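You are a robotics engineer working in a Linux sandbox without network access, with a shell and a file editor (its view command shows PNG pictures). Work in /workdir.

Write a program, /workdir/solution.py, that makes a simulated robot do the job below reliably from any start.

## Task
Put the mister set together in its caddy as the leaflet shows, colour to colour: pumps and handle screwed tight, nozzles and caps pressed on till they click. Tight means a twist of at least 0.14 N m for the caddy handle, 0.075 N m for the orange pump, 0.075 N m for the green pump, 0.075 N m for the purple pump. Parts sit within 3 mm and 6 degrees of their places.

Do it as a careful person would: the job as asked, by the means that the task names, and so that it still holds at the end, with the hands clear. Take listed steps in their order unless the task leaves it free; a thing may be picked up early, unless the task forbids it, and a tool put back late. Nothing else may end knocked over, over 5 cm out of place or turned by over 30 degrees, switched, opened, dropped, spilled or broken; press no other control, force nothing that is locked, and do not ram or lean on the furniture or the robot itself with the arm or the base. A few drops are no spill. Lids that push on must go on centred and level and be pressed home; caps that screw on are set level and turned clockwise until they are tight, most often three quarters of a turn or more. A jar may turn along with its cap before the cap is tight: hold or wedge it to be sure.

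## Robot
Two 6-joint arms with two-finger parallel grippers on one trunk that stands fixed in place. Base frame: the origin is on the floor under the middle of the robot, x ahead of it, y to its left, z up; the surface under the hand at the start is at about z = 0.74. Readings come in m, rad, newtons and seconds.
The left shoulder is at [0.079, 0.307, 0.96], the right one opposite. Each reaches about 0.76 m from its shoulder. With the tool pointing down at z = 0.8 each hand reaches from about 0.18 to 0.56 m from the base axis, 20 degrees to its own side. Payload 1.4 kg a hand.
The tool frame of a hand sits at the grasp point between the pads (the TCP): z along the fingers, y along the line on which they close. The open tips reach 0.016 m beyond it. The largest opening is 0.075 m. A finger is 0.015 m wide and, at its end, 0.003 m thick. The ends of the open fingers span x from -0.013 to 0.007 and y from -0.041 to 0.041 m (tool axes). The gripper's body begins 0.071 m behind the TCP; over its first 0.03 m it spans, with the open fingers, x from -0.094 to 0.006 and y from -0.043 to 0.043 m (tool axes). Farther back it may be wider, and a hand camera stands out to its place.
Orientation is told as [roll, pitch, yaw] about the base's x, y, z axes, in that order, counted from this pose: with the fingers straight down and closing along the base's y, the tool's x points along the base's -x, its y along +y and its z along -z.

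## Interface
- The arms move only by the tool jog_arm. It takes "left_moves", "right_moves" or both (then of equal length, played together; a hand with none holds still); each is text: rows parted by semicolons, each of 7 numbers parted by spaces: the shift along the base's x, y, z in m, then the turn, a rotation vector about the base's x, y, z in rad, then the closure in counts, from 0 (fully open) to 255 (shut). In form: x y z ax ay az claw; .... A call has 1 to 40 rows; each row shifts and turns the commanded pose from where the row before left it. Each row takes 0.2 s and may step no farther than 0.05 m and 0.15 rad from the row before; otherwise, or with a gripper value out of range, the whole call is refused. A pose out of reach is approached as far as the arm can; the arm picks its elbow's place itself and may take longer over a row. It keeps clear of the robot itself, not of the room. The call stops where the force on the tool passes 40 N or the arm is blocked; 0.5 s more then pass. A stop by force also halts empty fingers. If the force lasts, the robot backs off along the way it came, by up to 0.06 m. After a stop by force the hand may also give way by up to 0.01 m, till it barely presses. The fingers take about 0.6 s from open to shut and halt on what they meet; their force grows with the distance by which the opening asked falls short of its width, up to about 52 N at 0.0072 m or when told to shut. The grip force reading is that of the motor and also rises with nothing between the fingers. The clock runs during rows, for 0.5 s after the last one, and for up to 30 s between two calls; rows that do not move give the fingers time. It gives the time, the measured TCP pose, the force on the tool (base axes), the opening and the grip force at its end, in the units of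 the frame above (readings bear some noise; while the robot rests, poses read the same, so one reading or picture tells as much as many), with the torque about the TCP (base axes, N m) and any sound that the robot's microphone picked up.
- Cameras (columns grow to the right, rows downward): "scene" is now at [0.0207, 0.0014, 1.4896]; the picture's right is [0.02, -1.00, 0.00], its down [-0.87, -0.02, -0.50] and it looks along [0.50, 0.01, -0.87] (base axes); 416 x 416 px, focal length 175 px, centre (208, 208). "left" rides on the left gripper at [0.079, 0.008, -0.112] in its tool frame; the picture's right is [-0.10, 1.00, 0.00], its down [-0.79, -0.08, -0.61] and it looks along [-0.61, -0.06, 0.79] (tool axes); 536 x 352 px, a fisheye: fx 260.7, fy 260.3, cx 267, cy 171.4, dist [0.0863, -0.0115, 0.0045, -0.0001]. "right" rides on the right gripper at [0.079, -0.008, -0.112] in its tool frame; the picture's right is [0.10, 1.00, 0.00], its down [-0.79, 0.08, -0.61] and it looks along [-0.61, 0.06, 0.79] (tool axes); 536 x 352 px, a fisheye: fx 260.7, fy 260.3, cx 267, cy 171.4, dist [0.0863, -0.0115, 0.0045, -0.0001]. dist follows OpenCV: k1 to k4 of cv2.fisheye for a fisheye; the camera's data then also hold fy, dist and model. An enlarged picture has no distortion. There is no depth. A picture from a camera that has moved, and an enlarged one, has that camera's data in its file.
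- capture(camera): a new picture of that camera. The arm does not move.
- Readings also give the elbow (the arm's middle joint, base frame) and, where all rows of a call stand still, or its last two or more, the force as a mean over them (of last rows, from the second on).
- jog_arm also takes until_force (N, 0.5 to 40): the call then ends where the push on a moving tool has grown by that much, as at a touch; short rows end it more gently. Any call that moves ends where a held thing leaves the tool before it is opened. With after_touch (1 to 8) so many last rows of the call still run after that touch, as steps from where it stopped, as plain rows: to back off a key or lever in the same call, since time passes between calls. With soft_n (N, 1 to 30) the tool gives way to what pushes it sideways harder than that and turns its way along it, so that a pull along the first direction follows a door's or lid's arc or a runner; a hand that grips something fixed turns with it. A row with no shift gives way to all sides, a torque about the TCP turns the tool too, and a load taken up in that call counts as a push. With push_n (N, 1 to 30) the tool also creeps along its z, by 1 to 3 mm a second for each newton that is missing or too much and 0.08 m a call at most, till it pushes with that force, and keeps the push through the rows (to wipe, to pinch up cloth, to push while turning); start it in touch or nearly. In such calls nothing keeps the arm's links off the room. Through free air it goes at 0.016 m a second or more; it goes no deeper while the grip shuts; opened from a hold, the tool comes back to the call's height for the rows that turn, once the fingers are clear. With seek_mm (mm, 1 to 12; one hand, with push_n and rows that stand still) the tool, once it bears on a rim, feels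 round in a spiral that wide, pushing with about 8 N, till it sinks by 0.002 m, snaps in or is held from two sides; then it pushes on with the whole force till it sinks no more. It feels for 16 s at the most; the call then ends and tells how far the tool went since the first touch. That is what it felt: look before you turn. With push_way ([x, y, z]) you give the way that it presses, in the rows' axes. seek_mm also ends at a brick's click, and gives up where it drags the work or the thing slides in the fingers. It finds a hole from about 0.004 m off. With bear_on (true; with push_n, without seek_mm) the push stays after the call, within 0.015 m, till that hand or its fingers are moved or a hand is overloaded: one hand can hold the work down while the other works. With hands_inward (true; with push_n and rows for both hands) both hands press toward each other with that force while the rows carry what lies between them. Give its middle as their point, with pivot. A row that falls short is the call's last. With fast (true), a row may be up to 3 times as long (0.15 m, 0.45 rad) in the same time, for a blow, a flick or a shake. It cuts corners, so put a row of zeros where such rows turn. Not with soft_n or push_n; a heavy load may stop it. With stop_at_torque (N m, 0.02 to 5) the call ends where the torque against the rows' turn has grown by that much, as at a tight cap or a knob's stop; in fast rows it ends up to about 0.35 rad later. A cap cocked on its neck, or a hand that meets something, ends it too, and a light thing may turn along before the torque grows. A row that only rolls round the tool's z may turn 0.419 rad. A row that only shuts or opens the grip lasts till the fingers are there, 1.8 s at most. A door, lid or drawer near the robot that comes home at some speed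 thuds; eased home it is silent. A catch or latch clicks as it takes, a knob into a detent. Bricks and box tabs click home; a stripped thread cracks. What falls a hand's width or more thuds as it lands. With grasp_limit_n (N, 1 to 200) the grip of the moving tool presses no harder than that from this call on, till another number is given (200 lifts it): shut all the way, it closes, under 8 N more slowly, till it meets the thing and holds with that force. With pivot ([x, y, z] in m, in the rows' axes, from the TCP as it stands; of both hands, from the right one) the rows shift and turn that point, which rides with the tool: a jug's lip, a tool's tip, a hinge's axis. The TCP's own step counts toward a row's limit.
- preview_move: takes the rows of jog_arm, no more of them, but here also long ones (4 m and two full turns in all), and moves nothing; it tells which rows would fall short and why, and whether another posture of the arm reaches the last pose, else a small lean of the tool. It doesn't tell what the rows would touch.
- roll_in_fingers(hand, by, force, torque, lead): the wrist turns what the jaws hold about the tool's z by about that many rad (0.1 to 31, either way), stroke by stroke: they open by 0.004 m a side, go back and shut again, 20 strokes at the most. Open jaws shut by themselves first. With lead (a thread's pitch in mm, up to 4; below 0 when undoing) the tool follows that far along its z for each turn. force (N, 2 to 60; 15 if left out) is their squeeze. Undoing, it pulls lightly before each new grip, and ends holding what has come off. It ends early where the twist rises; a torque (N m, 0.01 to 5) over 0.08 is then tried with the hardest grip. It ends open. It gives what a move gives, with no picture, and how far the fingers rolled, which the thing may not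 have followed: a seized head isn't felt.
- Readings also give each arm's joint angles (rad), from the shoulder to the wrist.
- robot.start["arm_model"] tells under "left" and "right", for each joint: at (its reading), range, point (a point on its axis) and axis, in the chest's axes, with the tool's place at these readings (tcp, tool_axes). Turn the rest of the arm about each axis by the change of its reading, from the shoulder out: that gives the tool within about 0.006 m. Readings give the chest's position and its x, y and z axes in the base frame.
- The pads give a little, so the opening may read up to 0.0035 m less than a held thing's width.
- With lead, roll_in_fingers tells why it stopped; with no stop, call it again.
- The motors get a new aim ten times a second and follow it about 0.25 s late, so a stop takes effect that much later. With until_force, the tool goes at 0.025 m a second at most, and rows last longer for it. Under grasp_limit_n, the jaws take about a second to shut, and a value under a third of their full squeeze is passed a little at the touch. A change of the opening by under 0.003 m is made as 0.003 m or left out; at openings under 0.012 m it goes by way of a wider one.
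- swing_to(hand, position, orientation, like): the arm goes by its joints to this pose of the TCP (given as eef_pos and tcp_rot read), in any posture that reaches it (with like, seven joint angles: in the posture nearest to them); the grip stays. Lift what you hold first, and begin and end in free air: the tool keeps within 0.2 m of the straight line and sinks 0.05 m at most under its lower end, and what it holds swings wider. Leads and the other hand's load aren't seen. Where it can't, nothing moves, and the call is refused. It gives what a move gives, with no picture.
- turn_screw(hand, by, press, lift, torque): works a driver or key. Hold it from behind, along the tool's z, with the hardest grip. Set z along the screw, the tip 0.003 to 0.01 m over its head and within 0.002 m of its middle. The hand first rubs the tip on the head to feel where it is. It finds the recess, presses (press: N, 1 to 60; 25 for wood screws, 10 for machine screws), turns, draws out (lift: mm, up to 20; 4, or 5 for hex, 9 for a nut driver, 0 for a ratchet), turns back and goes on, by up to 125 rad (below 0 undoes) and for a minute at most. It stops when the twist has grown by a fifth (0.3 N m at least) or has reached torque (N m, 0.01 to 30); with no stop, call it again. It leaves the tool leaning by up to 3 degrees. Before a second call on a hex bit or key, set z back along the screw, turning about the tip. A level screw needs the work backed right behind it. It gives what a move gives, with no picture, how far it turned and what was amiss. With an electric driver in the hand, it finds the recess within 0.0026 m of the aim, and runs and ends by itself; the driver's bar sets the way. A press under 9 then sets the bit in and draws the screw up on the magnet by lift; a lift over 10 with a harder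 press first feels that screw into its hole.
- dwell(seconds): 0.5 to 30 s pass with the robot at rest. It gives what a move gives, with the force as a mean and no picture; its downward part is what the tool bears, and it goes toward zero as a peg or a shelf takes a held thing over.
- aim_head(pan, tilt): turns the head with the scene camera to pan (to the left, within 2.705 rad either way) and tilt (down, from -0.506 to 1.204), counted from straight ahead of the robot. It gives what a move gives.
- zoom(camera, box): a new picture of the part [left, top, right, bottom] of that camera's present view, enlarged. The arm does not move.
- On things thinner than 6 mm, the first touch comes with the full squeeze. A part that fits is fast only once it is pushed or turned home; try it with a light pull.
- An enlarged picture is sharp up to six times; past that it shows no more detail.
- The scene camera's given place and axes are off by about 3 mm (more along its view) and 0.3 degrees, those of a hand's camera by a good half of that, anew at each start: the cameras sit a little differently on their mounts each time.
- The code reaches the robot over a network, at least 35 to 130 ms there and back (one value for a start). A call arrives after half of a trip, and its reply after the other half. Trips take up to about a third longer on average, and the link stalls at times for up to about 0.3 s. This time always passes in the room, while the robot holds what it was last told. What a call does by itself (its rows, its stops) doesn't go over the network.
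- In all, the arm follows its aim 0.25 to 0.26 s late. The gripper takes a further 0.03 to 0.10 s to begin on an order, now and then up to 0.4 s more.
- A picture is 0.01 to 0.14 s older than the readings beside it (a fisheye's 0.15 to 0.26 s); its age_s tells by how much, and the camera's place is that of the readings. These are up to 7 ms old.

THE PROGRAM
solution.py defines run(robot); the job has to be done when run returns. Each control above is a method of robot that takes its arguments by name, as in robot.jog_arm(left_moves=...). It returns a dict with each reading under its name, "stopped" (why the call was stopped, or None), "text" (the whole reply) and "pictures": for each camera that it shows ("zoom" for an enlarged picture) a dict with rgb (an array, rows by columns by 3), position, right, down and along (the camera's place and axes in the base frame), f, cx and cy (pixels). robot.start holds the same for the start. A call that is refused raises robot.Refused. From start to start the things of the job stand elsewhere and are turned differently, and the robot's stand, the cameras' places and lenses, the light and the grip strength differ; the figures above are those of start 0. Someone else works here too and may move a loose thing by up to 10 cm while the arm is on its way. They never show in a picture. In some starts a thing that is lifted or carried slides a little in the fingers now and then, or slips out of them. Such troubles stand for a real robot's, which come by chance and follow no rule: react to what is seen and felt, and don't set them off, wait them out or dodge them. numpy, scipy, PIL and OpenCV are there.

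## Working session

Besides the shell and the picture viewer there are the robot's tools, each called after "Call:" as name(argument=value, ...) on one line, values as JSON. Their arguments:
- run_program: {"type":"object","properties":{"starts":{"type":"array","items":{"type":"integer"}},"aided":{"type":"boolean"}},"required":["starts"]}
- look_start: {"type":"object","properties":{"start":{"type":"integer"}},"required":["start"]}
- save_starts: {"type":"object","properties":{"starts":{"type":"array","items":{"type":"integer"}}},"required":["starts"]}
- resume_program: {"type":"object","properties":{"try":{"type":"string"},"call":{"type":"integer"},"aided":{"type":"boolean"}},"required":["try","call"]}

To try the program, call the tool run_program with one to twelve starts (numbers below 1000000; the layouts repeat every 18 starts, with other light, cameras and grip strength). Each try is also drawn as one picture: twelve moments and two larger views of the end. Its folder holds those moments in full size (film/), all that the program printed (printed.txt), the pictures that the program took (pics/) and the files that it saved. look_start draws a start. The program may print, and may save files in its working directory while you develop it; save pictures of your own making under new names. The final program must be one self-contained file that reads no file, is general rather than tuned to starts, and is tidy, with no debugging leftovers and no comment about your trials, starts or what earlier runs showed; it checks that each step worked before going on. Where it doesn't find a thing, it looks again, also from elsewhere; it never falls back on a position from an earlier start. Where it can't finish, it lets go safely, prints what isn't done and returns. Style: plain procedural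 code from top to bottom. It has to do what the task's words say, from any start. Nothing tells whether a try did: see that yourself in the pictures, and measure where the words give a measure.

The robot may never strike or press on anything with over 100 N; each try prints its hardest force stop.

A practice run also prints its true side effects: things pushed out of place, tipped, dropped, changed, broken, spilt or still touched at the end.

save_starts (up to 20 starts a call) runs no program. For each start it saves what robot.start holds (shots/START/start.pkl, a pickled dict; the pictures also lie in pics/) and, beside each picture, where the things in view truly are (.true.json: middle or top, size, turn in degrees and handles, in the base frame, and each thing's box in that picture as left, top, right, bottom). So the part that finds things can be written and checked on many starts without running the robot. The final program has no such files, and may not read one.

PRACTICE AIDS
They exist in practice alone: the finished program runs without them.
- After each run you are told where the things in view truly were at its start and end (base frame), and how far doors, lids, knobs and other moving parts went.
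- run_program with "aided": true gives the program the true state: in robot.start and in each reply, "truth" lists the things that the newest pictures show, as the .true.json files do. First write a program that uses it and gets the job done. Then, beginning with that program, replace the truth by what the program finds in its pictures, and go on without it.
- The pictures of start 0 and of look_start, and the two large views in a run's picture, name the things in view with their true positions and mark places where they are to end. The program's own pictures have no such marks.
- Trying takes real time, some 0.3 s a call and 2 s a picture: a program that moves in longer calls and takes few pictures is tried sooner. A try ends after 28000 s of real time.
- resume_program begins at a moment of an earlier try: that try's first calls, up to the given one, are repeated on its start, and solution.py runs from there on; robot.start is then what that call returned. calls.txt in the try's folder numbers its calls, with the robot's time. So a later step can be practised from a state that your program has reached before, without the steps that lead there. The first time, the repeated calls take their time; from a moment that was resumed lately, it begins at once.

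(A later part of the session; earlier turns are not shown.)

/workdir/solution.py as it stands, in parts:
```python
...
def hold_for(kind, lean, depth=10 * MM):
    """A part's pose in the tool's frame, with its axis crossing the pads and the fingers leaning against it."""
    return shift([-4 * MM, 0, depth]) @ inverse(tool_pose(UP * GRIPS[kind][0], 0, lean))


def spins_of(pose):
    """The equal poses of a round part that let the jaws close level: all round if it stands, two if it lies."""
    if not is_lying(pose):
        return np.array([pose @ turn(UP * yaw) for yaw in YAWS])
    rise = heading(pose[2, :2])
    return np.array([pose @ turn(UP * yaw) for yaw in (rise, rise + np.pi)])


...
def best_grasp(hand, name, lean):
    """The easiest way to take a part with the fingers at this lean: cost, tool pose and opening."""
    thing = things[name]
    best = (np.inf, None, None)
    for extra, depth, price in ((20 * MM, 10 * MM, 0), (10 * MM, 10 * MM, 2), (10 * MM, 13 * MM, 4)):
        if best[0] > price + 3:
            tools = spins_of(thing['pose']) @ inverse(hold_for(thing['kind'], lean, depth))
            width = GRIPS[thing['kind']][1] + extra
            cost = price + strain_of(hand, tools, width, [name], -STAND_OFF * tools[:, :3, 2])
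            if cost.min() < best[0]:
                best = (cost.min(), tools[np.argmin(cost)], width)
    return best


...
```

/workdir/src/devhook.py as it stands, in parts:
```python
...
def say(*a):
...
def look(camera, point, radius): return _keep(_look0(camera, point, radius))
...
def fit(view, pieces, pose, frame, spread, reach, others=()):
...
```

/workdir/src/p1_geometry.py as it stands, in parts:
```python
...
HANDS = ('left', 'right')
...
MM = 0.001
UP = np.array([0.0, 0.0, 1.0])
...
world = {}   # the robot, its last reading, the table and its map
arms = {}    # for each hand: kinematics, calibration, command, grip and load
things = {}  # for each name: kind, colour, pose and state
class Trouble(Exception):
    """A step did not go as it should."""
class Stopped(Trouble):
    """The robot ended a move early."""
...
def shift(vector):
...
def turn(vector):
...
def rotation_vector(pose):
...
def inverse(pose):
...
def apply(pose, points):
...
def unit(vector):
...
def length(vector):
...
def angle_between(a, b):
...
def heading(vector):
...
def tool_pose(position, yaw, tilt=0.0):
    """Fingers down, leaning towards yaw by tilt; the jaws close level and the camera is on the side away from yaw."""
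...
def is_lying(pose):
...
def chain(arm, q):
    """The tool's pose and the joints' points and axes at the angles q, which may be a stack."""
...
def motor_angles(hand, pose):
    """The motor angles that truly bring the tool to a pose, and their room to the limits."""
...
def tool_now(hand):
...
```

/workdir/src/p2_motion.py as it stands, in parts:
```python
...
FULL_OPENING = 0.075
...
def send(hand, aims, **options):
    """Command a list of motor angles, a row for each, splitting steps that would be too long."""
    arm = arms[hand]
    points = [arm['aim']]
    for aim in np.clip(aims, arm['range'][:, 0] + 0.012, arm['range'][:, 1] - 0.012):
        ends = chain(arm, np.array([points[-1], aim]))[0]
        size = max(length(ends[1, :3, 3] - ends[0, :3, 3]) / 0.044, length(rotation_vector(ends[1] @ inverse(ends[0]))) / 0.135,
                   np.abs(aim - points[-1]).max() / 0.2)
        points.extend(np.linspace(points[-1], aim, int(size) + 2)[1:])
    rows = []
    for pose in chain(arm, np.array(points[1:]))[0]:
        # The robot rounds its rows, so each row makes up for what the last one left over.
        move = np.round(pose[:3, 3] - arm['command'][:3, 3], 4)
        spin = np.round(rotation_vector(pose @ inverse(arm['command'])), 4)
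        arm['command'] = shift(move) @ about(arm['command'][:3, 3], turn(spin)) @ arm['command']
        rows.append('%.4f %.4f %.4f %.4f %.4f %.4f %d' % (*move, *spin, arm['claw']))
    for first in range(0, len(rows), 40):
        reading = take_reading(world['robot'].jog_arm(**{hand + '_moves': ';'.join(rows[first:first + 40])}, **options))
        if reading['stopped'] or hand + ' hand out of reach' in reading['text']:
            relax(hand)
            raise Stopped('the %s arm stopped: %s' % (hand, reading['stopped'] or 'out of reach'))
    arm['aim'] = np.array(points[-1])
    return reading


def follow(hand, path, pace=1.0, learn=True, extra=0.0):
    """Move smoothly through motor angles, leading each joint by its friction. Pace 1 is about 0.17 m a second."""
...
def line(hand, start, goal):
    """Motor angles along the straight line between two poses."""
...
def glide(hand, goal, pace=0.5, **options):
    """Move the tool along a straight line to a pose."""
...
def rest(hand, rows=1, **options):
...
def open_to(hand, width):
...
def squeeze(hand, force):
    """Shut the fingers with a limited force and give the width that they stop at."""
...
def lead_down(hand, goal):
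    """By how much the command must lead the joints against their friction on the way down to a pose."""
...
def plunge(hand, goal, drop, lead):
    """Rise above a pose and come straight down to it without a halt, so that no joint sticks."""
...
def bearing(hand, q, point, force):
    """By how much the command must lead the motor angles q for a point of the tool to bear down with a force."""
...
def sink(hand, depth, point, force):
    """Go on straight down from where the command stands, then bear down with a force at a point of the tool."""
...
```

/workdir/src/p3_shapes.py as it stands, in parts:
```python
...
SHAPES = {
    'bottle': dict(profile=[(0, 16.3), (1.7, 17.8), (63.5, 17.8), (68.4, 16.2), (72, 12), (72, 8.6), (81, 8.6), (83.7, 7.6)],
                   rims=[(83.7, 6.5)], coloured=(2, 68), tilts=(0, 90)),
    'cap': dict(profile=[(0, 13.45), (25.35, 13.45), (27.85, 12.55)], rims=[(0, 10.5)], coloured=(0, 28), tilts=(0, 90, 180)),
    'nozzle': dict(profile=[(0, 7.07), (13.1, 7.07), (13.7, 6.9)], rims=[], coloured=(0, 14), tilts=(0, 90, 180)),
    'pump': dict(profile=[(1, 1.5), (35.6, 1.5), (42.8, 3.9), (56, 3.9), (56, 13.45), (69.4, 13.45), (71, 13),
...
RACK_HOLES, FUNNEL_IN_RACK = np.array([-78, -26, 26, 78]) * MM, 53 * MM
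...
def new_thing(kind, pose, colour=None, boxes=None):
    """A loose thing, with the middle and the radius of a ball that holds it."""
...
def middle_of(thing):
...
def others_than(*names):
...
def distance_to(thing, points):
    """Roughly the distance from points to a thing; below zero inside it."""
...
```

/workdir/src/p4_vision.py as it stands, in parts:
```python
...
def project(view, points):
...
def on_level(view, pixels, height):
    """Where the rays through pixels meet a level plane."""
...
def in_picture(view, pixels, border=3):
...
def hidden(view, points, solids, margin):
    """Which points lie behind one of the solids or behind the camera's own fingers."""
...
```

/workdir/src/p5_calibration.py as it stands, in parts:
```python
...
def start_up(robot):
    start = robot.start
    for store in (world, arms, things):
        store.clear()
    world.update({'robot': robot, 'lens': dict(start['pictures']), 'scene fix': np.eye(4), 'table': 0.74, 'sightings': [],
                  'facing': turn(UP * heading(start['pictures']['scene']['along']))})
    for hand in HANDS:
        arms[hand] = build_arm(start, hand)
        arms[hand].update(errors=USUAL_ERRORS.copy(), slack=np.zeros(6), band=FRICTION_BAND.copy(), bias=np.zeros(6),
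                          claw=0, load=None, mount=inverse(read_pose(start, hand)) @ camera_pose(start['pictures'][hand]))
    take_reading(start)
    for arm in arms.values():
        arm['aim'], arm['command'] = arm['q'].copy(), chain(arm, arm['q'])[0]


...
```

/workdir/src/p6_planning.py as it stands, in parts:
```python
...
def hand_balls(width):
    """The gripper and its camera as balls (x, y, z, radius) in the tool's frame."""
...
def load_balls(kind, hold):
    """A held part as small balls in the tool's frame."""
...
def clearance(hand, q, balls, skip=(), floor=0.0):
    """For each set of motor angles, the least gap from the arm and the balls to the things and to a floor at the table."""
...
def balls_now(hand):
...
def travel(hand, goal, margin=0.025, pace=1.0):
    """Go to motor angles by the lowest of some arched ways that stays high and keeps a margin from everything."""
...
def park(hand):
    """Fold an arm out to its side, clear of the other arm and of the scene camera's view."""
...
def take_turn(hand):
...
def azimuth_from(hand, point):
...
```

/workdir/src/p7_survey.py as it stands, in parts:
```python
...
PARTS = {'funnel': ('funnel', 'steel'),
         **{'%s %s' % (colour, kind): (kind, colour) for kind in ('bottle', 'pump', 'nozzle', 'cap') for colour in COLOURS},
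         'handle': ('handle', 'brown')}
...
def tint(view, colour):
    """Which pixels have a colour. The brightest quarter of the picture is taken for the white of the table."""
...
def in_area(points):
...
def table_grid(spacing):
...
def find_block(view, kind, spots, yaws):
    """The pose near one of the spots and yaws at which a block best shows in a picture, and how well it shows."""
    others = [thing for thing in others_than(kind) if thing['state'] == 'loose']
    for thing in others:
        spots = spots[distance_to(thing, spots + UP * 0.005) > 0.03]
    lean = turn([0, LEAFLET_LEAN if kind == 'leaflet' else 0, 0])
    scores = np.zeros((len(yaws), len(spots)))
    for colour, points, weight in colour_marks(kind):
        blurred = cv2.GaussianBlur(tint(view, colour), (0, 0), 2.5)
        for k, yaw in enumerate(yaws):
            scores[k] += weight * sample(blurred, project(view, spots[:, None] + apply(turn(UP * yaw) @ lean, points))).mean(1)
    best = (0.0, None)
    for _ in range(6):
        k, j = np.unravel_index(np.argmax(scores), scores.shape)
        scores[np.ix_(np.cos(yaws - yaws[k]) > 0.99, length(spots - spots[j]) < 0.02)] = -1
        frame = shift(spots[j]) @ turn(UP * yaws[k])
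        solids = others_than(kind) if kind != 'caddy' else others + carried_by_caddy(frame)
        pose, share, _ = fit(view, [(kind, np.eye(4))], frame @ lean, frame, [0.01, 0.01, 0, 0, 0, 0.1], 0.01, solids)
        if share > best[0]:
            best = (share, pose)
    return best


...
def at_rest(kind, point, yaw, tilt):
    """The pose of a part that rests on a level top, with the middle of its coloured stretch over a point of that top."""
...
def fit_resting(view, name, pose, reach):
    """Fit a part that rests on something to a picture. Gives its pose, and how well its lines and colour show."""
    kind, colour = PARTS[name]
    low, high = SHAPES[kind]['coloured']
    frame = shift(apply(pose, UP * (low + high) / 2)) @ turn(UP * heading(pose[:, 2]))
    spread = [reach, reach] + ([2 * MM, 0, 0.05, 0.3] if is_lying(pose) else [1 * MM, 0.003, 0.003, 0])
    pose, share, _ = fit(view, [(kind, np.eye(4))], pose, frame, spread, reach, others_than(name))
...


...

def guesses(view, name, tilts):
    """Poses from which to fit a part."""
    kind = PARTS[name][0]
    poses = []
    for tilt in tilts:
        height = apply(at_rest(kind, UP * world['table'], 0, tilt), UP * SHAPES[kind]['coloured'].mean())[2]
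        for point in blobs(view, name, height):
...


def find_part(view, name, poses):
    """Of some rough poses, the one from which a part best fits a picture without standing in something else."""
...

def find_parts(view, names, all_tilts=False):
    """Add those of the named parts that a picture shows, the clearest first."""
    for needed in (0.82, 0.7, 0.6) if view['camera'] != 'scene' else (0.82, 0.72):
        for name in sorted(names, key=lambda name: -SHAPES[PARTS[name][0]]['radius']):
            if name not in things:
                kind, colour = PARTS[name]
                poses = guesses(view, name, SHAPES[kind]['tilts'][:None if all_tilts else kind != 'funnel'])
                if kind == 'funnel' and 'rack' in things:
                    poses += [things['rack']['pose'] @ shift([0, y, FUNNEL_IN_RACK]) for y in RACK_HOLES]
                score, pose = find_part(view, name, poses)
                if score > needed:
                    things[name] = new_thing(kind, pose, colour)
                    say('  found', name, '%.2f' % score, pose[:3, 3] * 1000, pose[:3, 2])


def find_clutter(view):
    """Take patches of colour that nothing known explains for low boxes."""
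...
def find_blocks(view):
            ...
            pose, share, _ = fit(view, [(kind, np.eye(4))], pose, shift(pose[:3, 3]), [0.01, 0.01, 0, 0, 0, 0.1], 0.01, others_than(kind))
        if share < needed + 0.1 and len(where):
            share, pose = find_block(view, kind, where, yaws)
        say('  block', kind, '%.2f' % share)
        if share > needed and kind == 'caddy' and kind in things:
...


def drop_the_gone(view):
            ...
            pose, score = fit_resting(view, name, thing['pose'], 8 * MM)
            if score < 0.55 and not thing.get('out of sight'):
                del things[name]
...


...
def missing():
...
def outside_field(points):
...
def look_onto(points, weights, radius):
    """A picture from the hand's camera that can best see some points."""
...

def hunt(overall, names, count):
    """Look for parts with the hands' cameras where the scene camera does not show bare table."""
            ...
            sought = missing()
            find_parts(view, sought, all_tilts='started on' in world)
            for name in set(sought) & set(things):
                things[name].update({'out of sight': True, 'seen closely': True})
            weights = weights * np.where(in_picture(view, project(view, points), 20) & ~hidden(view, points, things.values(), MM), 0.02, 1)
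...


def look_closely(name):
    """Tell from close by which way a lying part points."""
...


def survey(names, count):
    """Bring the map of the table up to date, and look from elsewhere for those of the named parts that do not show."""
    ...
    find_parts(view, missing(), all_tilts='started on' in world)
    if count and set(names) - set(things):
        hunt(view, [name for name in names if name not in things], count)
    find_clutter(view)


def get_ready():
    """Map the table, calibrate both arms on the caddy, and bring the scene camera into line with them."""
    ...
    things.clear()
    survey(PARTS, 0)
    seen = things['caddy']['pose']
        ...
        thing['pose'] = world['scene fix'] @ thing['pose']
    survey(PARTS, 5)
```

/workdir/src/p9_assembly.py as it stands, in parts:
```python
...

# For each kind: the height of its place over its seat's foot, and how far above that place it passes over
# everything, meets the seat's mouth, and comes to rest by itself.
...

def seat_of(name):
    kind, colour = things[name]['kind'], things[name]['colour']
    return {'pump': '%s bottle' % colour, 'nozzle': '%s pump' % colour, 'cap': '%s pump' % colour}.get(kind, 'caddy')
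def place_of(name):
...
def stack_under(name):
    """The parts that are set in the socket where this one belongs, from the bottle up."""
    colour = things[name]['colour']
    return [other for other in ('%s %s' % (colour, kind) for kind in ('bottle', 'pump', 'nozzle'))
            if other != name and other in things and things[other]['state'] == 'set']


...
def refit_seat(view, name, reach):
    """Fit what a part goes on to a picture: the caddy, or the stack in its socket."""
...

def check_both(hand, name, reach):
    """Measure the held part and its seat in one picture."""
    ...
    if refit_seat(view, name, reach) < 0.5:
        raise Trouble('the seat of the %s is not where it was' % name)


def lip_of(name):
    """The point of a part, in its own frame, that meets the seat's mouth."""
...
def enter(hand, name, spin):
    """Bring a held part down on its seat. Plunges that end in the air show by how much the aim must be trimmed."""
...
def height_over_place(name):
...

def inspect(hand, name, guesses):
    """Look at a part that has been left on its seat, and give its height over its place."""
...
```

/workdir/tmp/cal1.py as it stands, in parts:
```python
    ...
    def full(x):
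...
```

View /workdir/tmp/m.png

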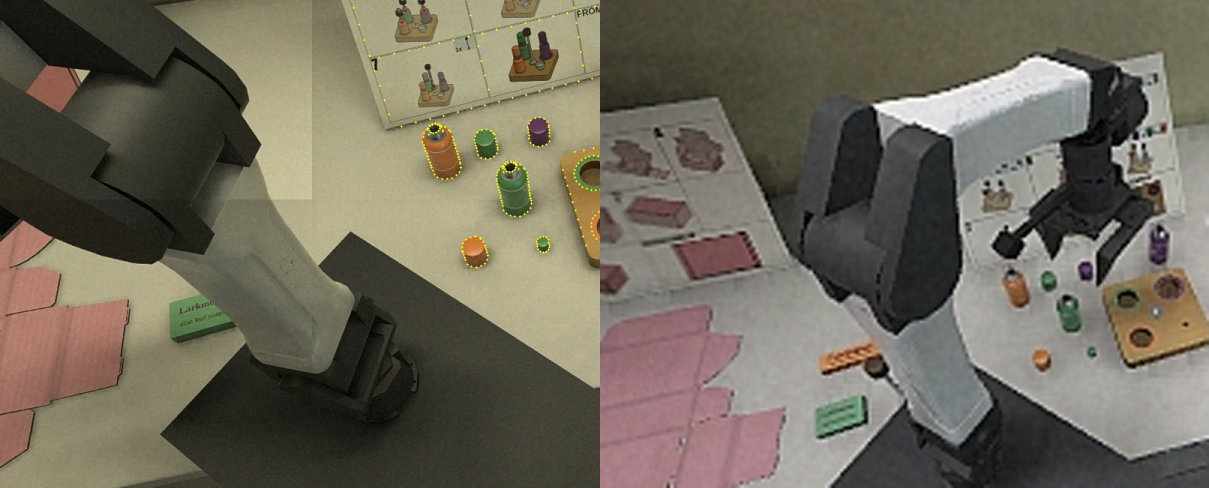

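```bash
cd /workdir && python3 - <<'E'
p='src/p7_survey.py'; s=open(p).read()
a=s.index('def hunt('); b=s.index('def look_closely')
s=s[:a]+'''def behind_arms(view, points):
    """Which points the robot's arms hide from the scene camera."""
    joints = [np.vstack([arm['point'][0], chain(arm, arm['q'])[1]]) for arm in arms.values()]
    links = np.vstack([np.linspace(own[:-1], own[1:], 8).reshape(-1, 3) for own in joints])
    return (length(np.cross(links - view['eye'], unit(points - view['eye'])[:, None])) < 0.06).any(1)


def unexplained(view, colour):
    """Points on the table at which a picture shows a colour that no known thing accounts for."""
    pixels = 4 * np.argwhere(cv2.erode(tint(view, colour), np.ones((3, 3), np.uint8))[::4, ::4] > 0)[:, ::-1]
    points = on_level(view, pixels, world['table'] + 0.012)
    points = points[in_area(points)]
    return points[~hidden(view, points, [t for t in things.values() if t['colour'] == colour or t['kind'] in ('caddy', 'leaflet')], 4 * MM)]


def hiding_places(view, name):
    """Points at which a part that a picture does not show may be, and how likely each is."""
    kind, colour = PARTS[name]
    points = table_grid(0.012)
    points[:, 2] = apply(at_rest(kind, points[0], 0, SHAPES[kind]['tilts'][0]), UP * SHAPES[kind]['coloured'].mean())[2]
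    points = points[hidden(view, points, others_than('leaflet'), -1 * MM) | behind_arms(view, points)
                    | ~in_picture(view, project(view, points))]
    points = points[np.min([distance_to(thing, points) for thing in things.values()], axis=0) > 3 * MM]
    weights = np.exp(-np.maximum(outside_field(points), 0) / 0.08)
    traces = unexplained(view, colour)
    traces = traces[outside_field(traces) < 0.03]
    traces = traces[::len(traces) // 200 + 1]
    return np.vstack([points, traces]), np.r_[weights, np.full(len(traces), min(5.0, 60 / (len(traces) + 1)))]


def hunt(name, points, weights, count):
    """Look for a part with the hands' cameras, at the likeliest points first."""
    for _ in range(count):
        if name in things or not len(points):
            return
        near = length(points[:, None] - points[weights > 0.2 * weights.max()]) < 0.07
        near = near[:, np.argmax(weights @ near)]
        view = look_onto(points[near], weights[near], 0.13)
        if view:
            sought = missing()
            find_parts(view, sought)
            for found in set(sought) & set(things):
                things[found].update({'out of sight': True, 'seen closely': True})
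            weights = weights * np.where(in_picture(view, project(view, points), 20) & ~hidden(view, points, things.values(), MM), 0.02, 1)
        weights[near] *= 0.4


'''+s[b:]
s=s.replace("""    if count and set(names) - set(things):
        hunt(view, [name for name in names if name not in things], count)
""","""    for name, places in [(name, hiding_places(view, name)) for name in names if name not in things]:
        hunt(name, *places, count)
""")
s=s.replace("survey(PARTS, 0)","survey([], 0)").replace("survey(PARTS, 5)","survey(PARTS, 3)")
s=s.replace(", all_tilts='started on' in world)",")").replace("def find_parts(view, names, all_tilts=False):","def find_parts(view, names):")
s=s.replace("""                poses = guesses(view, name, SHAPES[kind]['tilts'][:None if all_tilts else kind != 'funnel'])
""","""                poses = guesses(view, name, SHAPES[kind]['tilts'][:None if world['upset'] else kind != 'funnel'])
""")
s=s.replace("""    for needed in (0.82, 0.7, 0.6) if view['camera'] != 'scene' else (0.82, 0.72):
        for name in sorted(names, key=lambda name: -SHAPES[PARTS[name][0]]['radius']):
            if name not in things:
""","""    tried = {}
    for needed in (0.82, 0.7, 0.6) if view['camera'] != 'scene' else (0.82, 0.72):
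        for name in sorted(names, key=lambda name: -SHAPES[PARTS[name][0]]['radius']):
            if name not in things:
""").replace("""                score, pose = find_part(view, name, poses)
                if score > needed:
""","""                if tried.get(name, [0])[0] != len(things):
                    tried[name] = (len(things), *find_part(view, name, poses))
                _, score, pose = tried[name]
                if score > needed:
""")
s=s.replace("""            if name not in things:
                kind, colour = PARTS[name]
                poses = guesses(view, name, SHAPES[kind]['tilts'][:None if world['upset'] else kind != 'funnel'])
                if kind == 'funnel' and 'rack' in things:
                    poses += [things['rack']['pose'] @ shift([0, y, FUNNEL_IN_RACK]) for y in RACK_HOLES]
                if tried.get(name, [0])[0] != len(things):
                    tried[name] = (len(things), *find_part(view, name, poses))
                _, score, pose = tried[name]
                if score > needed:
                    things[name] = new_thing(kind, pose, colour)
                    say('  found', name, '%.2f' % score, pose[:3, 3] * 1000, pose[:3, 2])
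""","""            if name not in things:
                if name not in tried or tried[name][0] != len(things):
                    tried[name] = (len(things), *find_part(view, name, guesses(view, name)))
                _, score, pose = tried[name]
                if score > needed:
                    things[name] = new_thing(PARTS[name][0], pose, PARTS[name][1])
                    say('  found', name, '%.2f' % score, pose[:3, 3] * 1000, pose[:3, 2])
""")
s=s.replace('''def guesses(view, name, tilts):
    """Poses from which to fit a part."""
    kind = PARTS[name][0]
    poses = []
    for tilt in tilts:
''','''def guesses(view, name):
    """Poses from which to fit a part: as it usually rests and, once something has gone wrong, as it may have fallen."""
    kind = PARTS[name][0]
    poses = []
    if kind == 'funnel' and 'rack' in things:
        poses = [things['rack']['pose'] @ shift([0, y, FUNNEL_IN_RACK]) for y in RACK_HOLES]
    for tilt in SHAPES[kind]['tilts'][:None if world['upset'] else 1 - bool(poses)]:
''')
s=s.replace("""        if share < needed + 0.1 and len(where):
            share, pose = find_block(view, kind, where, yaws)
""","""        if share < needed + 0.1 and len(where):
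            share, pose = max((share, pose if share else None), find_block(view, kind, where, yaws), key=lambda found: found[0])
""")
s=s.replace("""    for _ in range(6):
        k, j = np.unravel_index""","""    for _ in range(8):
        k, j = np.unravel_index""")
open(p,'w').write(s)
p='src/p5_calibration.py'; s=open(p).read()
s=s.replace("'table': 0.74, 'sightings': [],\n","'table': 0.74, 'upset': False,\n")
open(p,'w').write(s)
E
cat > src/p8_handling.py <<'E'
# ---------------------------------------------------------------- choosing grasps

# For each kind: the height at which the pads take it, its width there and the squeeze (N).
GRIPS = {'bottle': (47 * MM, 36 * MM, 30), 'funnel': (37 * MM, 36 * MM, 20), 'pump': (66 * MM, 27 * MM, 30),
         'nozzle': (11 * MM, 14.4 * MM, 30), 'cap': (19 * MM, 27 * MM, 30), 'handle': (131 * MM, 27.6 * MM, 50)}
# Ways to grasp: how much wider than the part the jaws open, how deep it sits in them, and what that way costs.
GRASPS = ((20 * MM, 10 * MM, 0), (10 * MM, 10 * MM, 2), (10 * MM, 13 * MM, 4))
LEANS = np.radians(np.arange(-170, 181, 10))
YAWS = np.radians(np.arange(-180, 180, 12))
STAND_OFF = 50 * MM
REGRASP_COST = 10


def hold_for(kind, lean, depth=10 * MM):
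    """A part's pose in the tool's frame, with its axis crossing the pads and the fingers leaning against it."""
    height = GRIPS[kind][0]
    if abs(lean) > 1.7 and kind in ('cap', 'nozzle'):
        height = SHAPES[kind]['height'] - height
    return shift([-4 * MM, 0, depth]) @ inverse(tool_pose(UP * height, 0, lean))


def spins_of(pose):
    """The equal poses of a round part that let the jaws close level: all round if it stands, two if it lies."""
    if not is_lying(pose):
        return np.array([pose @ turn(UP * yaw) for yaw in YAWS])
    rise = heading(pose[2, :2])
    return np.array([pose @ turn(UP * yaw) for yaw in (rise, rise + np.pi)])


def strain_of(hand, tools, width, skip, rise=None, watched=(0, 0, 10 * MM)):
    """How awkward it is to come to each of these tool poses; infinite where it cannot be done.

    The tool comes along its fingers, or straight down from a rise. Its camera should see the watched point.
    """
    cost = np.full(len(tools), np.inf)
    index = np.flatnonzero(tools[:, 2, 2] < -0.3)
    if len(index):
        ways = np.array([tools[index]] * 3)
        ways[..., :3, 3] += np.array([0, 0.4, 1])[:, None, None] * (-STAND_OFF * tools[index, :3, 2] if rise is None else UP * rise)
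        q, room = motor_angles(hand, ways)
        balls = hand_balls(width)
        lowest = (tools[index, 2, :3] @ balls[:, :3].T - balls[:, 3]).min(1) + tools[index, 2, 3]
        usable = (room.min(0) > 0.03) & (lowest > world['table'] + 0.5 * MM)
        index, q, room = index[usable], q[:, usable], room.min(0)[usable]
    if len(index):
        gap = clearance(hand, q.reshape(-1, 6), balls, skip, -10 * MM).reshape(3, -1).min(0)
        sight = np.linspace(watched, arms[hand]['mount'][:3, 3], 16)[1:]
        sight = sight @ tools[index, :3, :3].transpose(0, 2, 1) + tools[index, None, :3, 3]
        blind = np.any([distance_to(thing, sight).min(1) < 2 * MM for thing in others_than(*skip)], axis=0)
        cost[index] = np.where(gap > 0.5 * MM, 3 * blind + (np.maximum(12 * MM - gap, 0) / (4 * MM)) ** 2
                               + (np.maximum(0.2 - room, 0) / 0.08) ** 2 + (np.maximum(1.25 - q[..., 2].min(0), 0) / 0.2) ** 2
                               + (np.arccos(-tools[index, 2, 2]) / 0.6) ** 2 + 0.3 * q[0, :, 5] ** 2, np.inf)
    return cost


def around(name):
    """The names of a part and of what it is fitted on, which do not count as being in the hand's way."""
    return [name] + [other for other in stack_under(name) if PARTS[other][0] != 'bottle' or PARTS[name][0] == 'pump']


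def best_grasp(hand, name, lean):
    """The easiest way to take a part with the fingers at this lean: cost, tool pose and opening."""
    thing = things[name]
    best = (np.inf, None, None)
    for extra, depth, price in GRASPS:
        if best[0] > price + 3:
            tools = spins_of(thing['pose']) @ inverse(hold_for(thing['kind'], lean, depth))
            width = GRIPS[thing['kind']][1] + extra
            cost = price + strain_of(hand, tools, width, around(name))
            if cost.min() < best[0]:
                best = (cost.min(), tools[np.argmin(cost)], width)
    return best


def best_spin(hand, name, hold):
    """The easiest way to bring a part down on its seat in this hold: the cost, and the part's pose."""
    kind = things[name]['kind']
    poses = spins_of(place_of(name))
    cost = 1.5 * strain_of(hand, poses @ inverse(hold), GRIPS[kind][1] + 8 * MM, around(name), FITS[kind]['rise'], hold[:3, 3])
    return cost.min(), poses[np.argmin(cost)]


def resting_places(name):
    """Poses in which a part can be put down on bare table, as groups of equal spins."""
    thing = things[name]
    spots = table_grid(0.02)
    spots = spots[outside_field(spots) < -0.01]
    tilts = SHAPES[thing['kind']]['tilts'][:2 if thing['pose'][2, 2] < -0.8 else 1]
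    room = np.min([distance_to(other, spots + UP * 0.01) for other in others_than(name)], axis=0)
    chosen = []
    for spot in spots[np.argsort(-room)][:np.sum(room > 0.035)]:
        if len(chosen) < 30 and all(length(spot - other) > 0.055 for other in chosen):
            chosen.append(spot)
    poses = [at_rest(thing['kind'], spot, yaw, tilt) for spot in chosen for tilt in tilts
             for yaw in (YAWS[::2] if np.sin(tilt) > 0.5 else [0])]
    balls = load_balls(thing['kind'], np.eye(4))[:, :3]
    points = np.array([apply(pose, balls) for pose in poses]).reshape(-1, len(balls), 3)
    free = np.min([distance_to(other, points).min(1) for other in others_than(name)], axis=0) > 0.012
    return [spins_of(pose) for pose, clear in zip(poses, free) if clear]


def resting_strain(hand, name, places, hold):
    """For each resting place, the strain of its easiest spin in this hold, and the number of that spin."""
    width = GRIPS[things[name]['kind']][1] + GRASPS[0][0]
    cost = strain_of(hand, np.concatenate(places) @ inverse(hold), width, [name], STAND_OFF)
    groups = np.split(cost, np.cumsum([len(place) for place in places])[:-1])
    return np.array([group.min() for group in groups]), [np.argmin(group) for group in groups]


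def detours(name, direct):
    """The cost from each hold, and from each resting place, to the seat when the part may be put down on the way."""
    places = resting_places(name)
    if not places:
        return direct, places, np.zeros(0)
    kind = things[name]['kind']
    strain = np.array([[resting_strain(hand, name, places, hold_for(kind, lean))[0] for lean in LEANS] for hand in HANDS])
    holding = direct
    for _ in range(3):
        resting = (strain + holding[..., None]).min((0, 1)) + REGRASP_COST
        holding = np.minimum(direct, (strain + resting).min(2))
    return holding, places, resting


def direct_costs(name):
    return np.array([[best_spin(hand, name, hold_for(things[name]['kind'], lean))[0] for lean in LEANS] for hand in HANDS])


def plan_pick(name):
    """The hand, tool pose and opening with which to take a part, so that it gets to its seat most easily."""
    grasps = [[best_grasp(hand, name, lean) for lean in LEANS] for hand in HANDS]
    first = np.array([[grasp[0] for grasp in row] for row in grasps])
    onward = direct_costs(name)
    if (first + onward).min() > first.min() + REGRASP_COST + 5:
        onward = detours(name, onward)[0]
    k, j = np.unravel_index(np.argmin(first + onward), first.shape)
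    say(' plan', name, HANDS[k], 'lean %.0f' % np.degrees(LEANS[j]), 'grasp %.1f onward %.1f' % (first[k, j], onward[k, j]))
    if not np.isfinite(first[k, j] + onward[k, j]):
        raise Trouble('neither hand can get the %s to its place' % name)
    return (HANDS[k], *grasps[k][j][1:])


def plan_put(hand, name):
    """Where to take a held part: whether to its seat or to a resting place, and in which pose."""
    hold = arms[hand]['hold']
    cost, pose = best_spin(hand, name, hold)
    if cost > REGRASP_COST + 5:
        _, places, resting = detours(name, direct_costs(name))
        if places:
            strain, spins = resting_strain(hand, name, places, hold)
            k = np.argmin(strain + resting)
            say(' put: direct %.1f, resting %.1f + %.1f' % (cost, strain[k], resting[k]), places[k][0][:3, 3] * 1000)
            if strain[k] + resting[k] < cost:
                return False, places[k][spins[k]]
    if not np.isfinite(cost):
        raise Trouble('the %s cannot be set down as it is held' % name)
    return True, pose


# ---------------------------------------------------------------- picking and putting down

def look_at(hand, name, reach):
    return look(hand, middle_of(things[name]), things[name]['extent'] + reach)


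def still_held(hand):
    return abs(arms[hand]['width'] + 1.5 * MM - GRIPS[things[arms[hand]['load']]['kind']][1]) < 4.5 * MM


def refit_load(hand, view):
    """Fit the held part's pose in the fingers to a picture; if it has slid or swung in them, search wider."""
    arm = arms[hand]
    thing, tool = things[arm['load']], tool_now(hand)
    pieces = [(thing['kind'], np.eye(4))]
    frame = shift(apply(tool, [-4 * MM, 0, 10 * MM])) @ turn(UP * (heading(tool[:, 1]) - np.pi / 2))
    pose, share, _ = fit(view, pieces, thing['pose'], frame, [0.7 * MM, 1 * MM, 1.5 * MM, 0.015, 0.04, 0.015], 3 * MM)
    for angle in (0, -0.15, 0.15, -0.35, 0.35, -0.6, 0.6) if share < 0.7 else ():
        start = frame @ turn([0, angle, 0]) @ inverse(frame) @ thing['pose']
        wide, wide_share, _ = fit(view, pieces, start, frame, [2 * MM, 1 * MM, 5 * MM, 0.015, 0.15, 0.015], 8 * MM)
        if wide_share > share + 0.1:
            pose, share = wide, wide_share
    if share < 0.45 or not still_held(hand):
        raise Trouble('the %s is not in the hand as it should be' % arm['load'])
    arm['hold'], thing['pose'] = inverse(tool) @ pose, pose


def pick(name):
    """Look at a part from close by, take it and lift it. Gives the hand that holds it."""
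    if is_lying(things[name]['pose']) and not things[name].get('seen closely'):
        look_closely(name)
    hand, tool, width = plan_pick(name)
    arm, thing = arms[hand], things[name]
    take_turn(hand)
    open_to(hand, FULL_OPENING if width > 45 * MM else width + 15 * MM)
    travel(hand, motor_angles(hand, tool @ shift(-UP * STAND_OFF))[0])
    open_to(hand, width)
    before = thing['pose']
    pose, score = fit_resting(look_at(hand, name, 20 * MM), name, before, 12 * MM)
    if score < 0.5:
        if thing['state'] == 'loose':
            del things[name]
        raise Trouble('the %s is not where it was' % name)
    thing['pose'] = pose
    tool = pose @ inverse(before) @ tool
    if not np.isfinite(strain_of(hand, tool[None], width - 3 * MM, around(name))[0]):
        raise Trouble('the %s has to be taken in another way' % name)
    glide(hand, tool @ shift(-UP * 25 * MM))
    glide(hand, tool, 0.3)
    squeeze(hand, GRIPS[thing['kind']][2])
    hold = inverse(tool_now(hand)) @ pose
    off_centre = apply(hold, UP * GRIPS[thing['kind']][0])[1]
    arm.update(load=name, hold=shift([0, -off_centre, 0]) @ hold)
    thing['state'] = 'held'
    if not still_held(hand):
        raise Trouble('the fingers have missed the %s' % name)
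    lift(hand, 40 * MM)
    refit_load(hand, look_at(hand, name, 5 * MM))
    return hand


def lift(hand, height):
    """Raise the tool, or as much of that as the arm can, keeping clear of what is over the hand's load."""
    tool = tool_now(hand)
    goals = np.array([shift(unit(UP - back * tool[:3, 2]) * height * share) @ tool for share in (1, 0.6) for back in (0, 0.6, 3)])
    paths = [line(hand, tool, goal) for goal in goals]
    balls, skip = balls_now(hand), around(arms[hand]['load']) if arms[hand]['load'] else ()
    gaps = [min(clearance(hand, path, balls, skip, -10 * MM)[len(path) // 3:].min(), 3 * MM) + min(room.min(), 0) for path, room in paths]
    follow(hand, paths[np.argmax(gaps)][0], 0.4)
    rest(hand)


def let_go(hand, state):
    """Ease off whatever the hand presses with, and open it."""
    arm = arms[hand]
    follow(hand, [arm['q']], learn=False)
    things[arm['load']]['state'], arm['load'] = state, None
    open_to(hand, arm['width'] + 10 * MM)


def back_off(hand):
    """Draw the open fingers back from a part, by the way that is clearest."""
    tool = tool_now(hand)
    paths = [line(hand, tool, shift(unit(up * UP - tool[:3, 2]) * 45 * MM) @ tool) for up in (1, 0, 10)]
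    balls = balls_now(hand)
    gaps = [min(clearance(hand, path, balls, (), -10 * MM).min(), 2 * MM) + min(room.min(), 0) for path, room in paths]
    follow(hand, paths[np.argmax(gaps)][0], 0.5)
    rest(hand)


def put_down(hand, name, pose):
    """Set a held part down on the table."""
    arm = arms[hand]
    travel(hand, motor_angles(hand, shift(UP * STAND_OFF) @ pose @ inverse(arm['hold']))[0], pace=0.7)
    rest(hand)
    refit_load(hand, look_at(hand, name, 5 * MM))
    tool = pose @ inverse(arm['hold'])
    lead = lead_down(hand, tool)
    plunge(hand, shift(UP * 10 * MM) @ tool, STAND_OFF - 10 * MM, lead)
    miss = tool_now(hand)[2, 3] - tool[2, 3] - 10 * MM
    plunge(hand, shift(-UP * (miss + 2 * MM)) @ tool, 21 * MM, lead)
    things[name].update({'out of sight': False, 'seen closely': True})
    let_go(hand, 'loose')
    things[name]['pose'] = shift((things[name]['pose'] - pose)[:3, 3] * [1, 1, 0]) @ pose
    back_off(hand)
    things[name]['pose'], score = fit_resting(look_at(hand, name, 20 * MM), name, things[name]['pose'], 10 * MM)
    if score < 0.5:
        del things[name]
        raise Trouble('the %s has not stayed where it was put' % name)


E
python3 - <<'E'
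p='/workdir/src/p9_assembly.py'; s=open(p).read()
a=s.index('# For each kind: the height'); b=s.index('def seat_of')
s=s[:a]+'''# For each kind: the height of its place over its seat's foot, and how far above that place it begins its way down,
# passes over its seat, meets the seat's mouth, and comes to rest by itself.
FITS = {kind: dict(zip(('place', 'rise', 'clear', 'mouth', 'rest'), np.array(heights) * MM)) for kind, heights in {
    'funnel': (9, 50, 17, 16, 0), 'bottle': (9, 50, 17.6, 17, 0), 'pump': (17.5, 95, 65.2, 10.2, 6),
    'nozzle': (79.2, 40, 7.7, 7.5, 7.5), 'cap': (71, 52, 22, 8, 8), 'handle': (28.4, 60, 12.6, 12.3, 4)}.items()}


'''+s[b:]
s=s.replace("""    colour = things[name]['colour']
    return [other for other in ('%s %s' % (colour, kind) for kind in ('bottle', 'pump', 'nozzle'))
            if other != name and other in things and things[other]['state'] == 'set']
""","""    below = itertools.takewhile(lambda other: other != name, PARTS)
    return [other for other in below if PARTS[other][1] == PARTS[name][1] and other in things and things[other]['state'] == 'set']
""")
s=s.replace("kind, colour = things[name]['kind'], things[name]['colour']","kind, colour = PARTS[name]")
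a=s.index('def check_both'); b=s.index('def lip_of')
s=s[:a]+'''def look_at_seat(hand, name):
    """A picture of a part together with its seat."""
    ends = np.array([middle_of(things[name]), place_of(name)[:3, 3] - UP * 15 * MM])
    return look(hand, ends.mean(0), length(ends[1] - ends[0]) / 2 + (70 if seat_of(name) == 'caddy' else 30) * MM)


def check_both(hand, name, reach):
    """Measure the held part and its seat in one picture."""
    view = look_at_seat(hand, name)
    refit_load(hand, view)
    if refit_seat(view, name, reach) < 0.5:
        raise Trouble('the seat of the %s is not where it was' % name)


'''+s[b:]
a=s.index('def inspect')
s=s[:a]+'''def inspect(hand, name, heights):
    """Look at a part that has been left on its seat at one of some heights. Gives its height over its place."""
    thing = things[name]
    thing['pose'] = place_of(name) @ shift(UP * heights[0])
    view = look_at_seat(hand, name)
    refit_seat(view, name, 4 * MM)
    starts = [place_of(name) @ shift(UP * height) for height in heights]
    others = others_than(name, *stack_under(name)[1:])
    pose, share, _ = max((fit(view, [(thing['kind'], np.eye(4))], start, start, [0.5 * MM, 0.5 * MM, 2 * MM, 0.02, 0.02, 0],
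                              3 * MM, others) for start in starts), key=lambda result: result[1])
    off = apply(inverse(place_of(name)), pose[:3, 3])
    say('  inspect', name, 'off', off * 1000, 'tilt %.1f' % np.degrees(angle_between(pose[:3, 2], UP)), 'share %.2f' % share)
    if share < 0.5:
        del things[name]
        raise Trouble('the %s is not on its seat' % name)
    thing['pose'] = pose
    return off[2]


def press_home(hand, name):
    """Press a held part down harder and harder till it snaps, then ease off."""
    arm = arms[hand]
    squeeze(hand, 45 if things[name]['kind'] == 'nozzle' else 35)
    aim, load = arm['aim'], bearing(hand, arm['q'], arm['hold'][:3, 3], 1.0)
    for force in range(4, 33, 4):
        text = send(hand, np.linspace(arm['aim'], aim + force * load, 3)[1:])['text']
        if 'snap' in text or 'click' in text:
            break
    say('  pressed to', force, 'height %.1f' % (height_over_place(name) * 1000))
    send(hand, np.linspace(arm['aim'], aim + 4 * load, force // 4 + 1)[1:])


def set_on_seat(hand, name, spin):
    """Bring a held part to its seat and leave it there, pushed home unless it is to be screwed."""
    arm, thing = arms[hand], things[name]
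    heights = FITS[thing['kind']]
    travel(hand, motor_angles(hand, shift(UP * heights['rise']) @ spin @ inverse(arm['hold']))[0], pace=0.7)
    rest(hand)
    check_both(hand, name, 8 * MM)
    enter(hand, name, spin)
    if thing['kind'] in ('nozzle', 'cap'):
        press_home(hand, name)
    else:
        sink(hand, max(height_over_place(name) - heights['rest'], 0), apply(arm['hold'], lip_of(name)), 3)
    let_go(hand, 'loose')
    back_off(hand)
    screwed = thing['kind'] in THREADS
    height = inspect(hand, name, [heights['rest'] * screwed, heights['mouth']])
    thing.update({'out of sight': True, 'seen closely': True})
    if height > heights['rest'] * screwed + 3 * MM or angle_between(thing['pose'][:3, 2], UP) > 0.09:
        raise Trouble('the %s has not gone home' % name)
    thing['state'] = 'started' if screwed else 'set'


# ---------------------------------------------------------------- screwing

# For each kind: the thread's pitch.
THREADS = {'pump': 3 * MM, 'handle': 1 * MM}
STROKE_STEP = np.radians(6)


def plan_strokes(name):
    """The hand, and its poses about the foot of a part, for the longest easy stroke clockwise."""
    kind, foot = things[name]['kind'], shift(place_of(name)[:3, 3] + UP * FITS[things[name]['kind']]['rest'] / 2)
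    best = (-np.inf, None, None)
    for hand, lean in itertools.product(HANDS, np.radians(np.arange(-20, 61, 10))):
        yaws = azimuth_from(hand, foot[:3, 3]) + np.arange(np.pi, -np.pi, -STROKE_STEP)
        tools = np.array([turn(UP * yaw) for yaw in yaws]) @ inverse(hold_for(kind, lean))
        cost = strain_of(hand, foot @ tools, GRIPS[kind][1] + 12 * MM, around(name), 12 * MM)
        q = motor_angles(hand, foot @ tools)[0]
        cost[1:][np.abs(np.diff(q, axis=0)).max(1) > 0.4] = np.inf
        for count in range(4, 19):
            windows = np.lib.stride_tricks.sliding_window_view(cost, count + 1)
            scores = 5 * np.log(count) - (windows.max(1) + windows.mean(1)) / 2
            if scores.max() > best[0]:
                best = (scores.max(), hand, tools[np.argmax(scores):][:count + 1])
                note = (np.degrees(lean), count * 6, windows[np.argmax(scores)].max())
    if best[1] is None:
        raise Trouble('neither hand has room to turn the %s' % name)
    say(' strokes', name, best[1], 'lean %.0f sweep %d cost %.1f' % note)
    return best[1:]


def twist_of(reading, hand, axis):
    """The clockwise twist (N m) that the hand gives about the upright line through a point."""
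    lever = np.array(reading[hand + '_eef_pos']) - axis
    return (np.array(reading[hand + '_moment']) + np.cross(lever, reading[hand + '_ft_force']))[2]


def stroke_once(hand, name, tools, grip, push, **stop):
    """Grip a part, turn it while bearing down, let go and turn back. Gives the angle turned and the twist at its end."""
    arm, kind = arms[hand], things[name]['kind']
    tools = shift(things[name]['pose'][:3, 3]) @ tools
    axis = things[name]['pose'][:3, 3] + UP * GRIPS[kind][0]
    point = apply(inverse(tools[0]), axis)
    path = motor_angles(hand, tools)[0]
    follow(hand, [path[0]], 0.3, learn=False)
    if abs(squeeze(hand, grip) + 1.5 * MM - GRIPS[kind][1]) > 4.5 * MM:
        raise Trouble('the fingers have missed the %s' % name)
    pressed = np.array([q + bearing(hand, q, point, push) for q in path])
    pressed += np.clip(np.gradient(pressed, axis=0) / 0.003, -1, 1) * arm['band'] - arm['bias']
    send(hand, np.linspace(arm['aim'], pressed[0], push // 5 + 2)[1:])
    before = tool_now(hand)
    try:
        reading = send(hand, pressed[1:], **stop)
    except Stopped as stopped:
        reading = stopped.args[1]
        if not stop or 'orque' not in str(reading['stopped']):
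            raise
    turned = -rotation_vector(tool_now(hand) @ inverse(before))[2]
    twist = twist_of(reading, hand, axis)
    say('   stroke grip %d push %d: turned %.0f twist %.3f' % (grip, push, np.degrees(turned), twist), reading['stopped'],
        'at', (apply(tool_now(hand), point) - axis) * 1000, 'F', reading[hand + '_ft_force'])
    end = np.argmin(length(path - arm['q']))
    send(hand, np.linspace(arm['aim'], arm['q'] - arm['bias'], push // 5 + 2)[1:])
    open_to(hand, GRIPS[kind][1] + 12 * MM)
    follow(hand, path[end::-1], 0.8, learn=False)
    return turned, twist, bool(reading['stopped'])


def screw_pump(hand, name, tools):
    """Run a pump down on its bottle, then tighten it while bearing down so hard that the bottle holds in its socket."""
    thing = things[name]
    height, turned, tightened = inspect(hand, name, [height_over_place(name)]), 0.0, 0.0
    while tightened < np.radians(240):
        if turned > np.radians(2200):
            raise Trouble('the %s does not run down its thread' % name)
        push = 24 if height < 1.5 * MM else 6 + 6 * int(turned / np.radians(400))
        angle = 0.0
        while angle < np.radians(130):
            angle += max(stroke_once(hand, name, tools, 45 if push > 10 else 25, min(push, 24))[0], STROKE_STEP)
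        turned += angle
        tightened += angle * (push >= 24 and height < 1.5 * MM and turned > np.radians(750))
        height = inspect(hand, name, [max(height - angle / (2 * np.pi) * THREADS['pump'], 0), height])
    if height > 1.5 * MM:
        raise Trouble('the %s is not down on its bottle' % name)
    thing['state'] = 'set'


def screw_handle(hand, name, tools):
    """Turn the handle till two strokes in a row end early against a firm twist."""
    thing = things[name]
    turned, checked, firm, limit = thing.get('turned', 0.0), -np.inf, 0, 0.17
    while firm < 2:
        if turned > np.radians(3000) or limit > 0.45:
            raise Trouble('the handle does not come tight')
        height = max(FITS['handle']['rest'] - turned / (2 * np.pi) * THREADS['handle'], 0)
        if turned > checked + np.radians(240):
            checked = turned
            inspect(hand, name, [height])
        thing['pose'] = place_of(name) @ shift(UP * height)
        angle, twist, stopped = stroke_once(hand, name, tools, 26 if turned < np.radians(1900) else 40, 8, stop_at_torque=limit)
        turned = thing['turned'] = turned + max(angle, STROKE_STEP)
        firm = firm + 1 if stopped and turned > np.radians(1000) else 0
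        limit += 0.04 * (stopped and not firm)
    if inspect(hand, name, [0.0]) > 3.5 * MM:
        raise Trouble('the handle is not down on the caddy')
    thing['state'] = 'set'


def screw(name):
    hand, tools = plan_strokes(name)
    kind = things[name]['kind']
    start = shift(things[name]['pose'][:3, 3]) @ tools[0]
    take_turn(hand)
    open_to(hand, GRIPS[kind][1] + 16 * MM)
    travel(hand, motor_angles(hand, shift(unit(UP - start[:3, 2]) * 40 * MM) @ start)[0])
    rest(hand)
    inspect(hand, name, [height_over_place(name)])
    glide(hand, shift(things[name]['pose'][:3, 3]) @ tools[0], 0.3)
    (screw_pump if kind == 'pump' else screw_handle)(hand, name, tools)
    back_off(hand)


# ---------------------------------------------------------------- the job

def holder():
    return next((hand for hand in HANDS if arms[hand]['load']), None)


def is_set(name):
    return name in things and things[name]['state'] == 'set'


def put_in(name):
    """Take a part from wherever it is to its place, putting it down on the way where one grasp will not do."""
    if name not in things:
        survey([name], 6)
    if name not in things:
        raise Trouble('the %s is not to be seen' % name)
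    for _ in range(4):
        if things[name]['state'] in ('loose', 'held'):
            hand = holder() or pick(name)
            to_seat, pose = plan_put(hand, name)
            (set_on_seat if to_seat else put_down)(hand, name, pose)
    if things[name]['state'] == 'started':
        screw(name)
    if not is_set(name):
        raise Trouble('the %s does not get to its place' % name)


def recover():
    """After a trouble: get the hands clear, let go of what is not held properly, and look at the table again."""
    world['upset'] = True
    for hand, arm in arms.items():
        name = arm['load']
        if name and still_held(hand):
            lift(hand, 60 * MM)
            try:
                refit_load(hand, look_at(hand, name, 10 * MM))
            except Trouble:
                say('the load is lost from sight')
        if name and not still_held(hand):
            let_go(hand, 'loose')
            del things[name]
        if not arm['load'] and tool_now(hand)[2, 3] < world['table'] + 0.2:
            open_to(hand, min(arm['width'] + 8 * MM, FULL_OPENING))
            back_off(hand)
    survey([], 0)


def do_step(kind):
    """Put in all the parts of one kind, those for the far sockets first, turning to another when one gives trouble."""
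    names = sorted((name for name in PARTS if PARTS[name][0] == kind), key=lambda name: -length(place_of(name)[:2, 3]))
    tries = dict.fromkeys(names, 0)
    while names:
        name = arms[holder()]['load'] if holder() else min(names, key=tries.get)
        try:
            if tries[name] > 5:
                return
            put_in(name)
            names.remove(name)
        except Trouble as trouble:
            print('Trying again:', trouble.args[0])
            say('TROUBLE', trouble.args[0])
            tries[name] += 1
            recover()


def run(robot):
    start_up(robot)
    try:
        get_ready()
        for kind in ('funnel', 'bottle', 'pump', 'nozzle', 'cap', 'handle'):
            do_step(kind)
            if not all(is_set(name) for name in PARTS if PARTS[name][0] == kind):
                break
    except Trouble as trouble:
        print('Giving up:', trouble.args[0])
    for hand in HANDS:
        park(hand)
    undone = [name for name in PARTS if not is_set(name)]
    print('Not done: ' + ', '.join(undone) if undone else 'The mister set is together.')
'''
open(p,'w').write(s)
p='/workdir/src/p2_motion.py'; s=open(p).read()
s=s.replace("""            raise Stopped('the %s arm stopped: %s' % (hand, reading['stopped'] or 'out of reach'))""","""            raise Stopped('the %s arm stopped: %s' % (hand, reading['stopped'] or 'out of reach'), reading)""")
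open(p,'w').write(s)
E
python3 tools/build.py exp/e19.py
```

```text
(no output)
```

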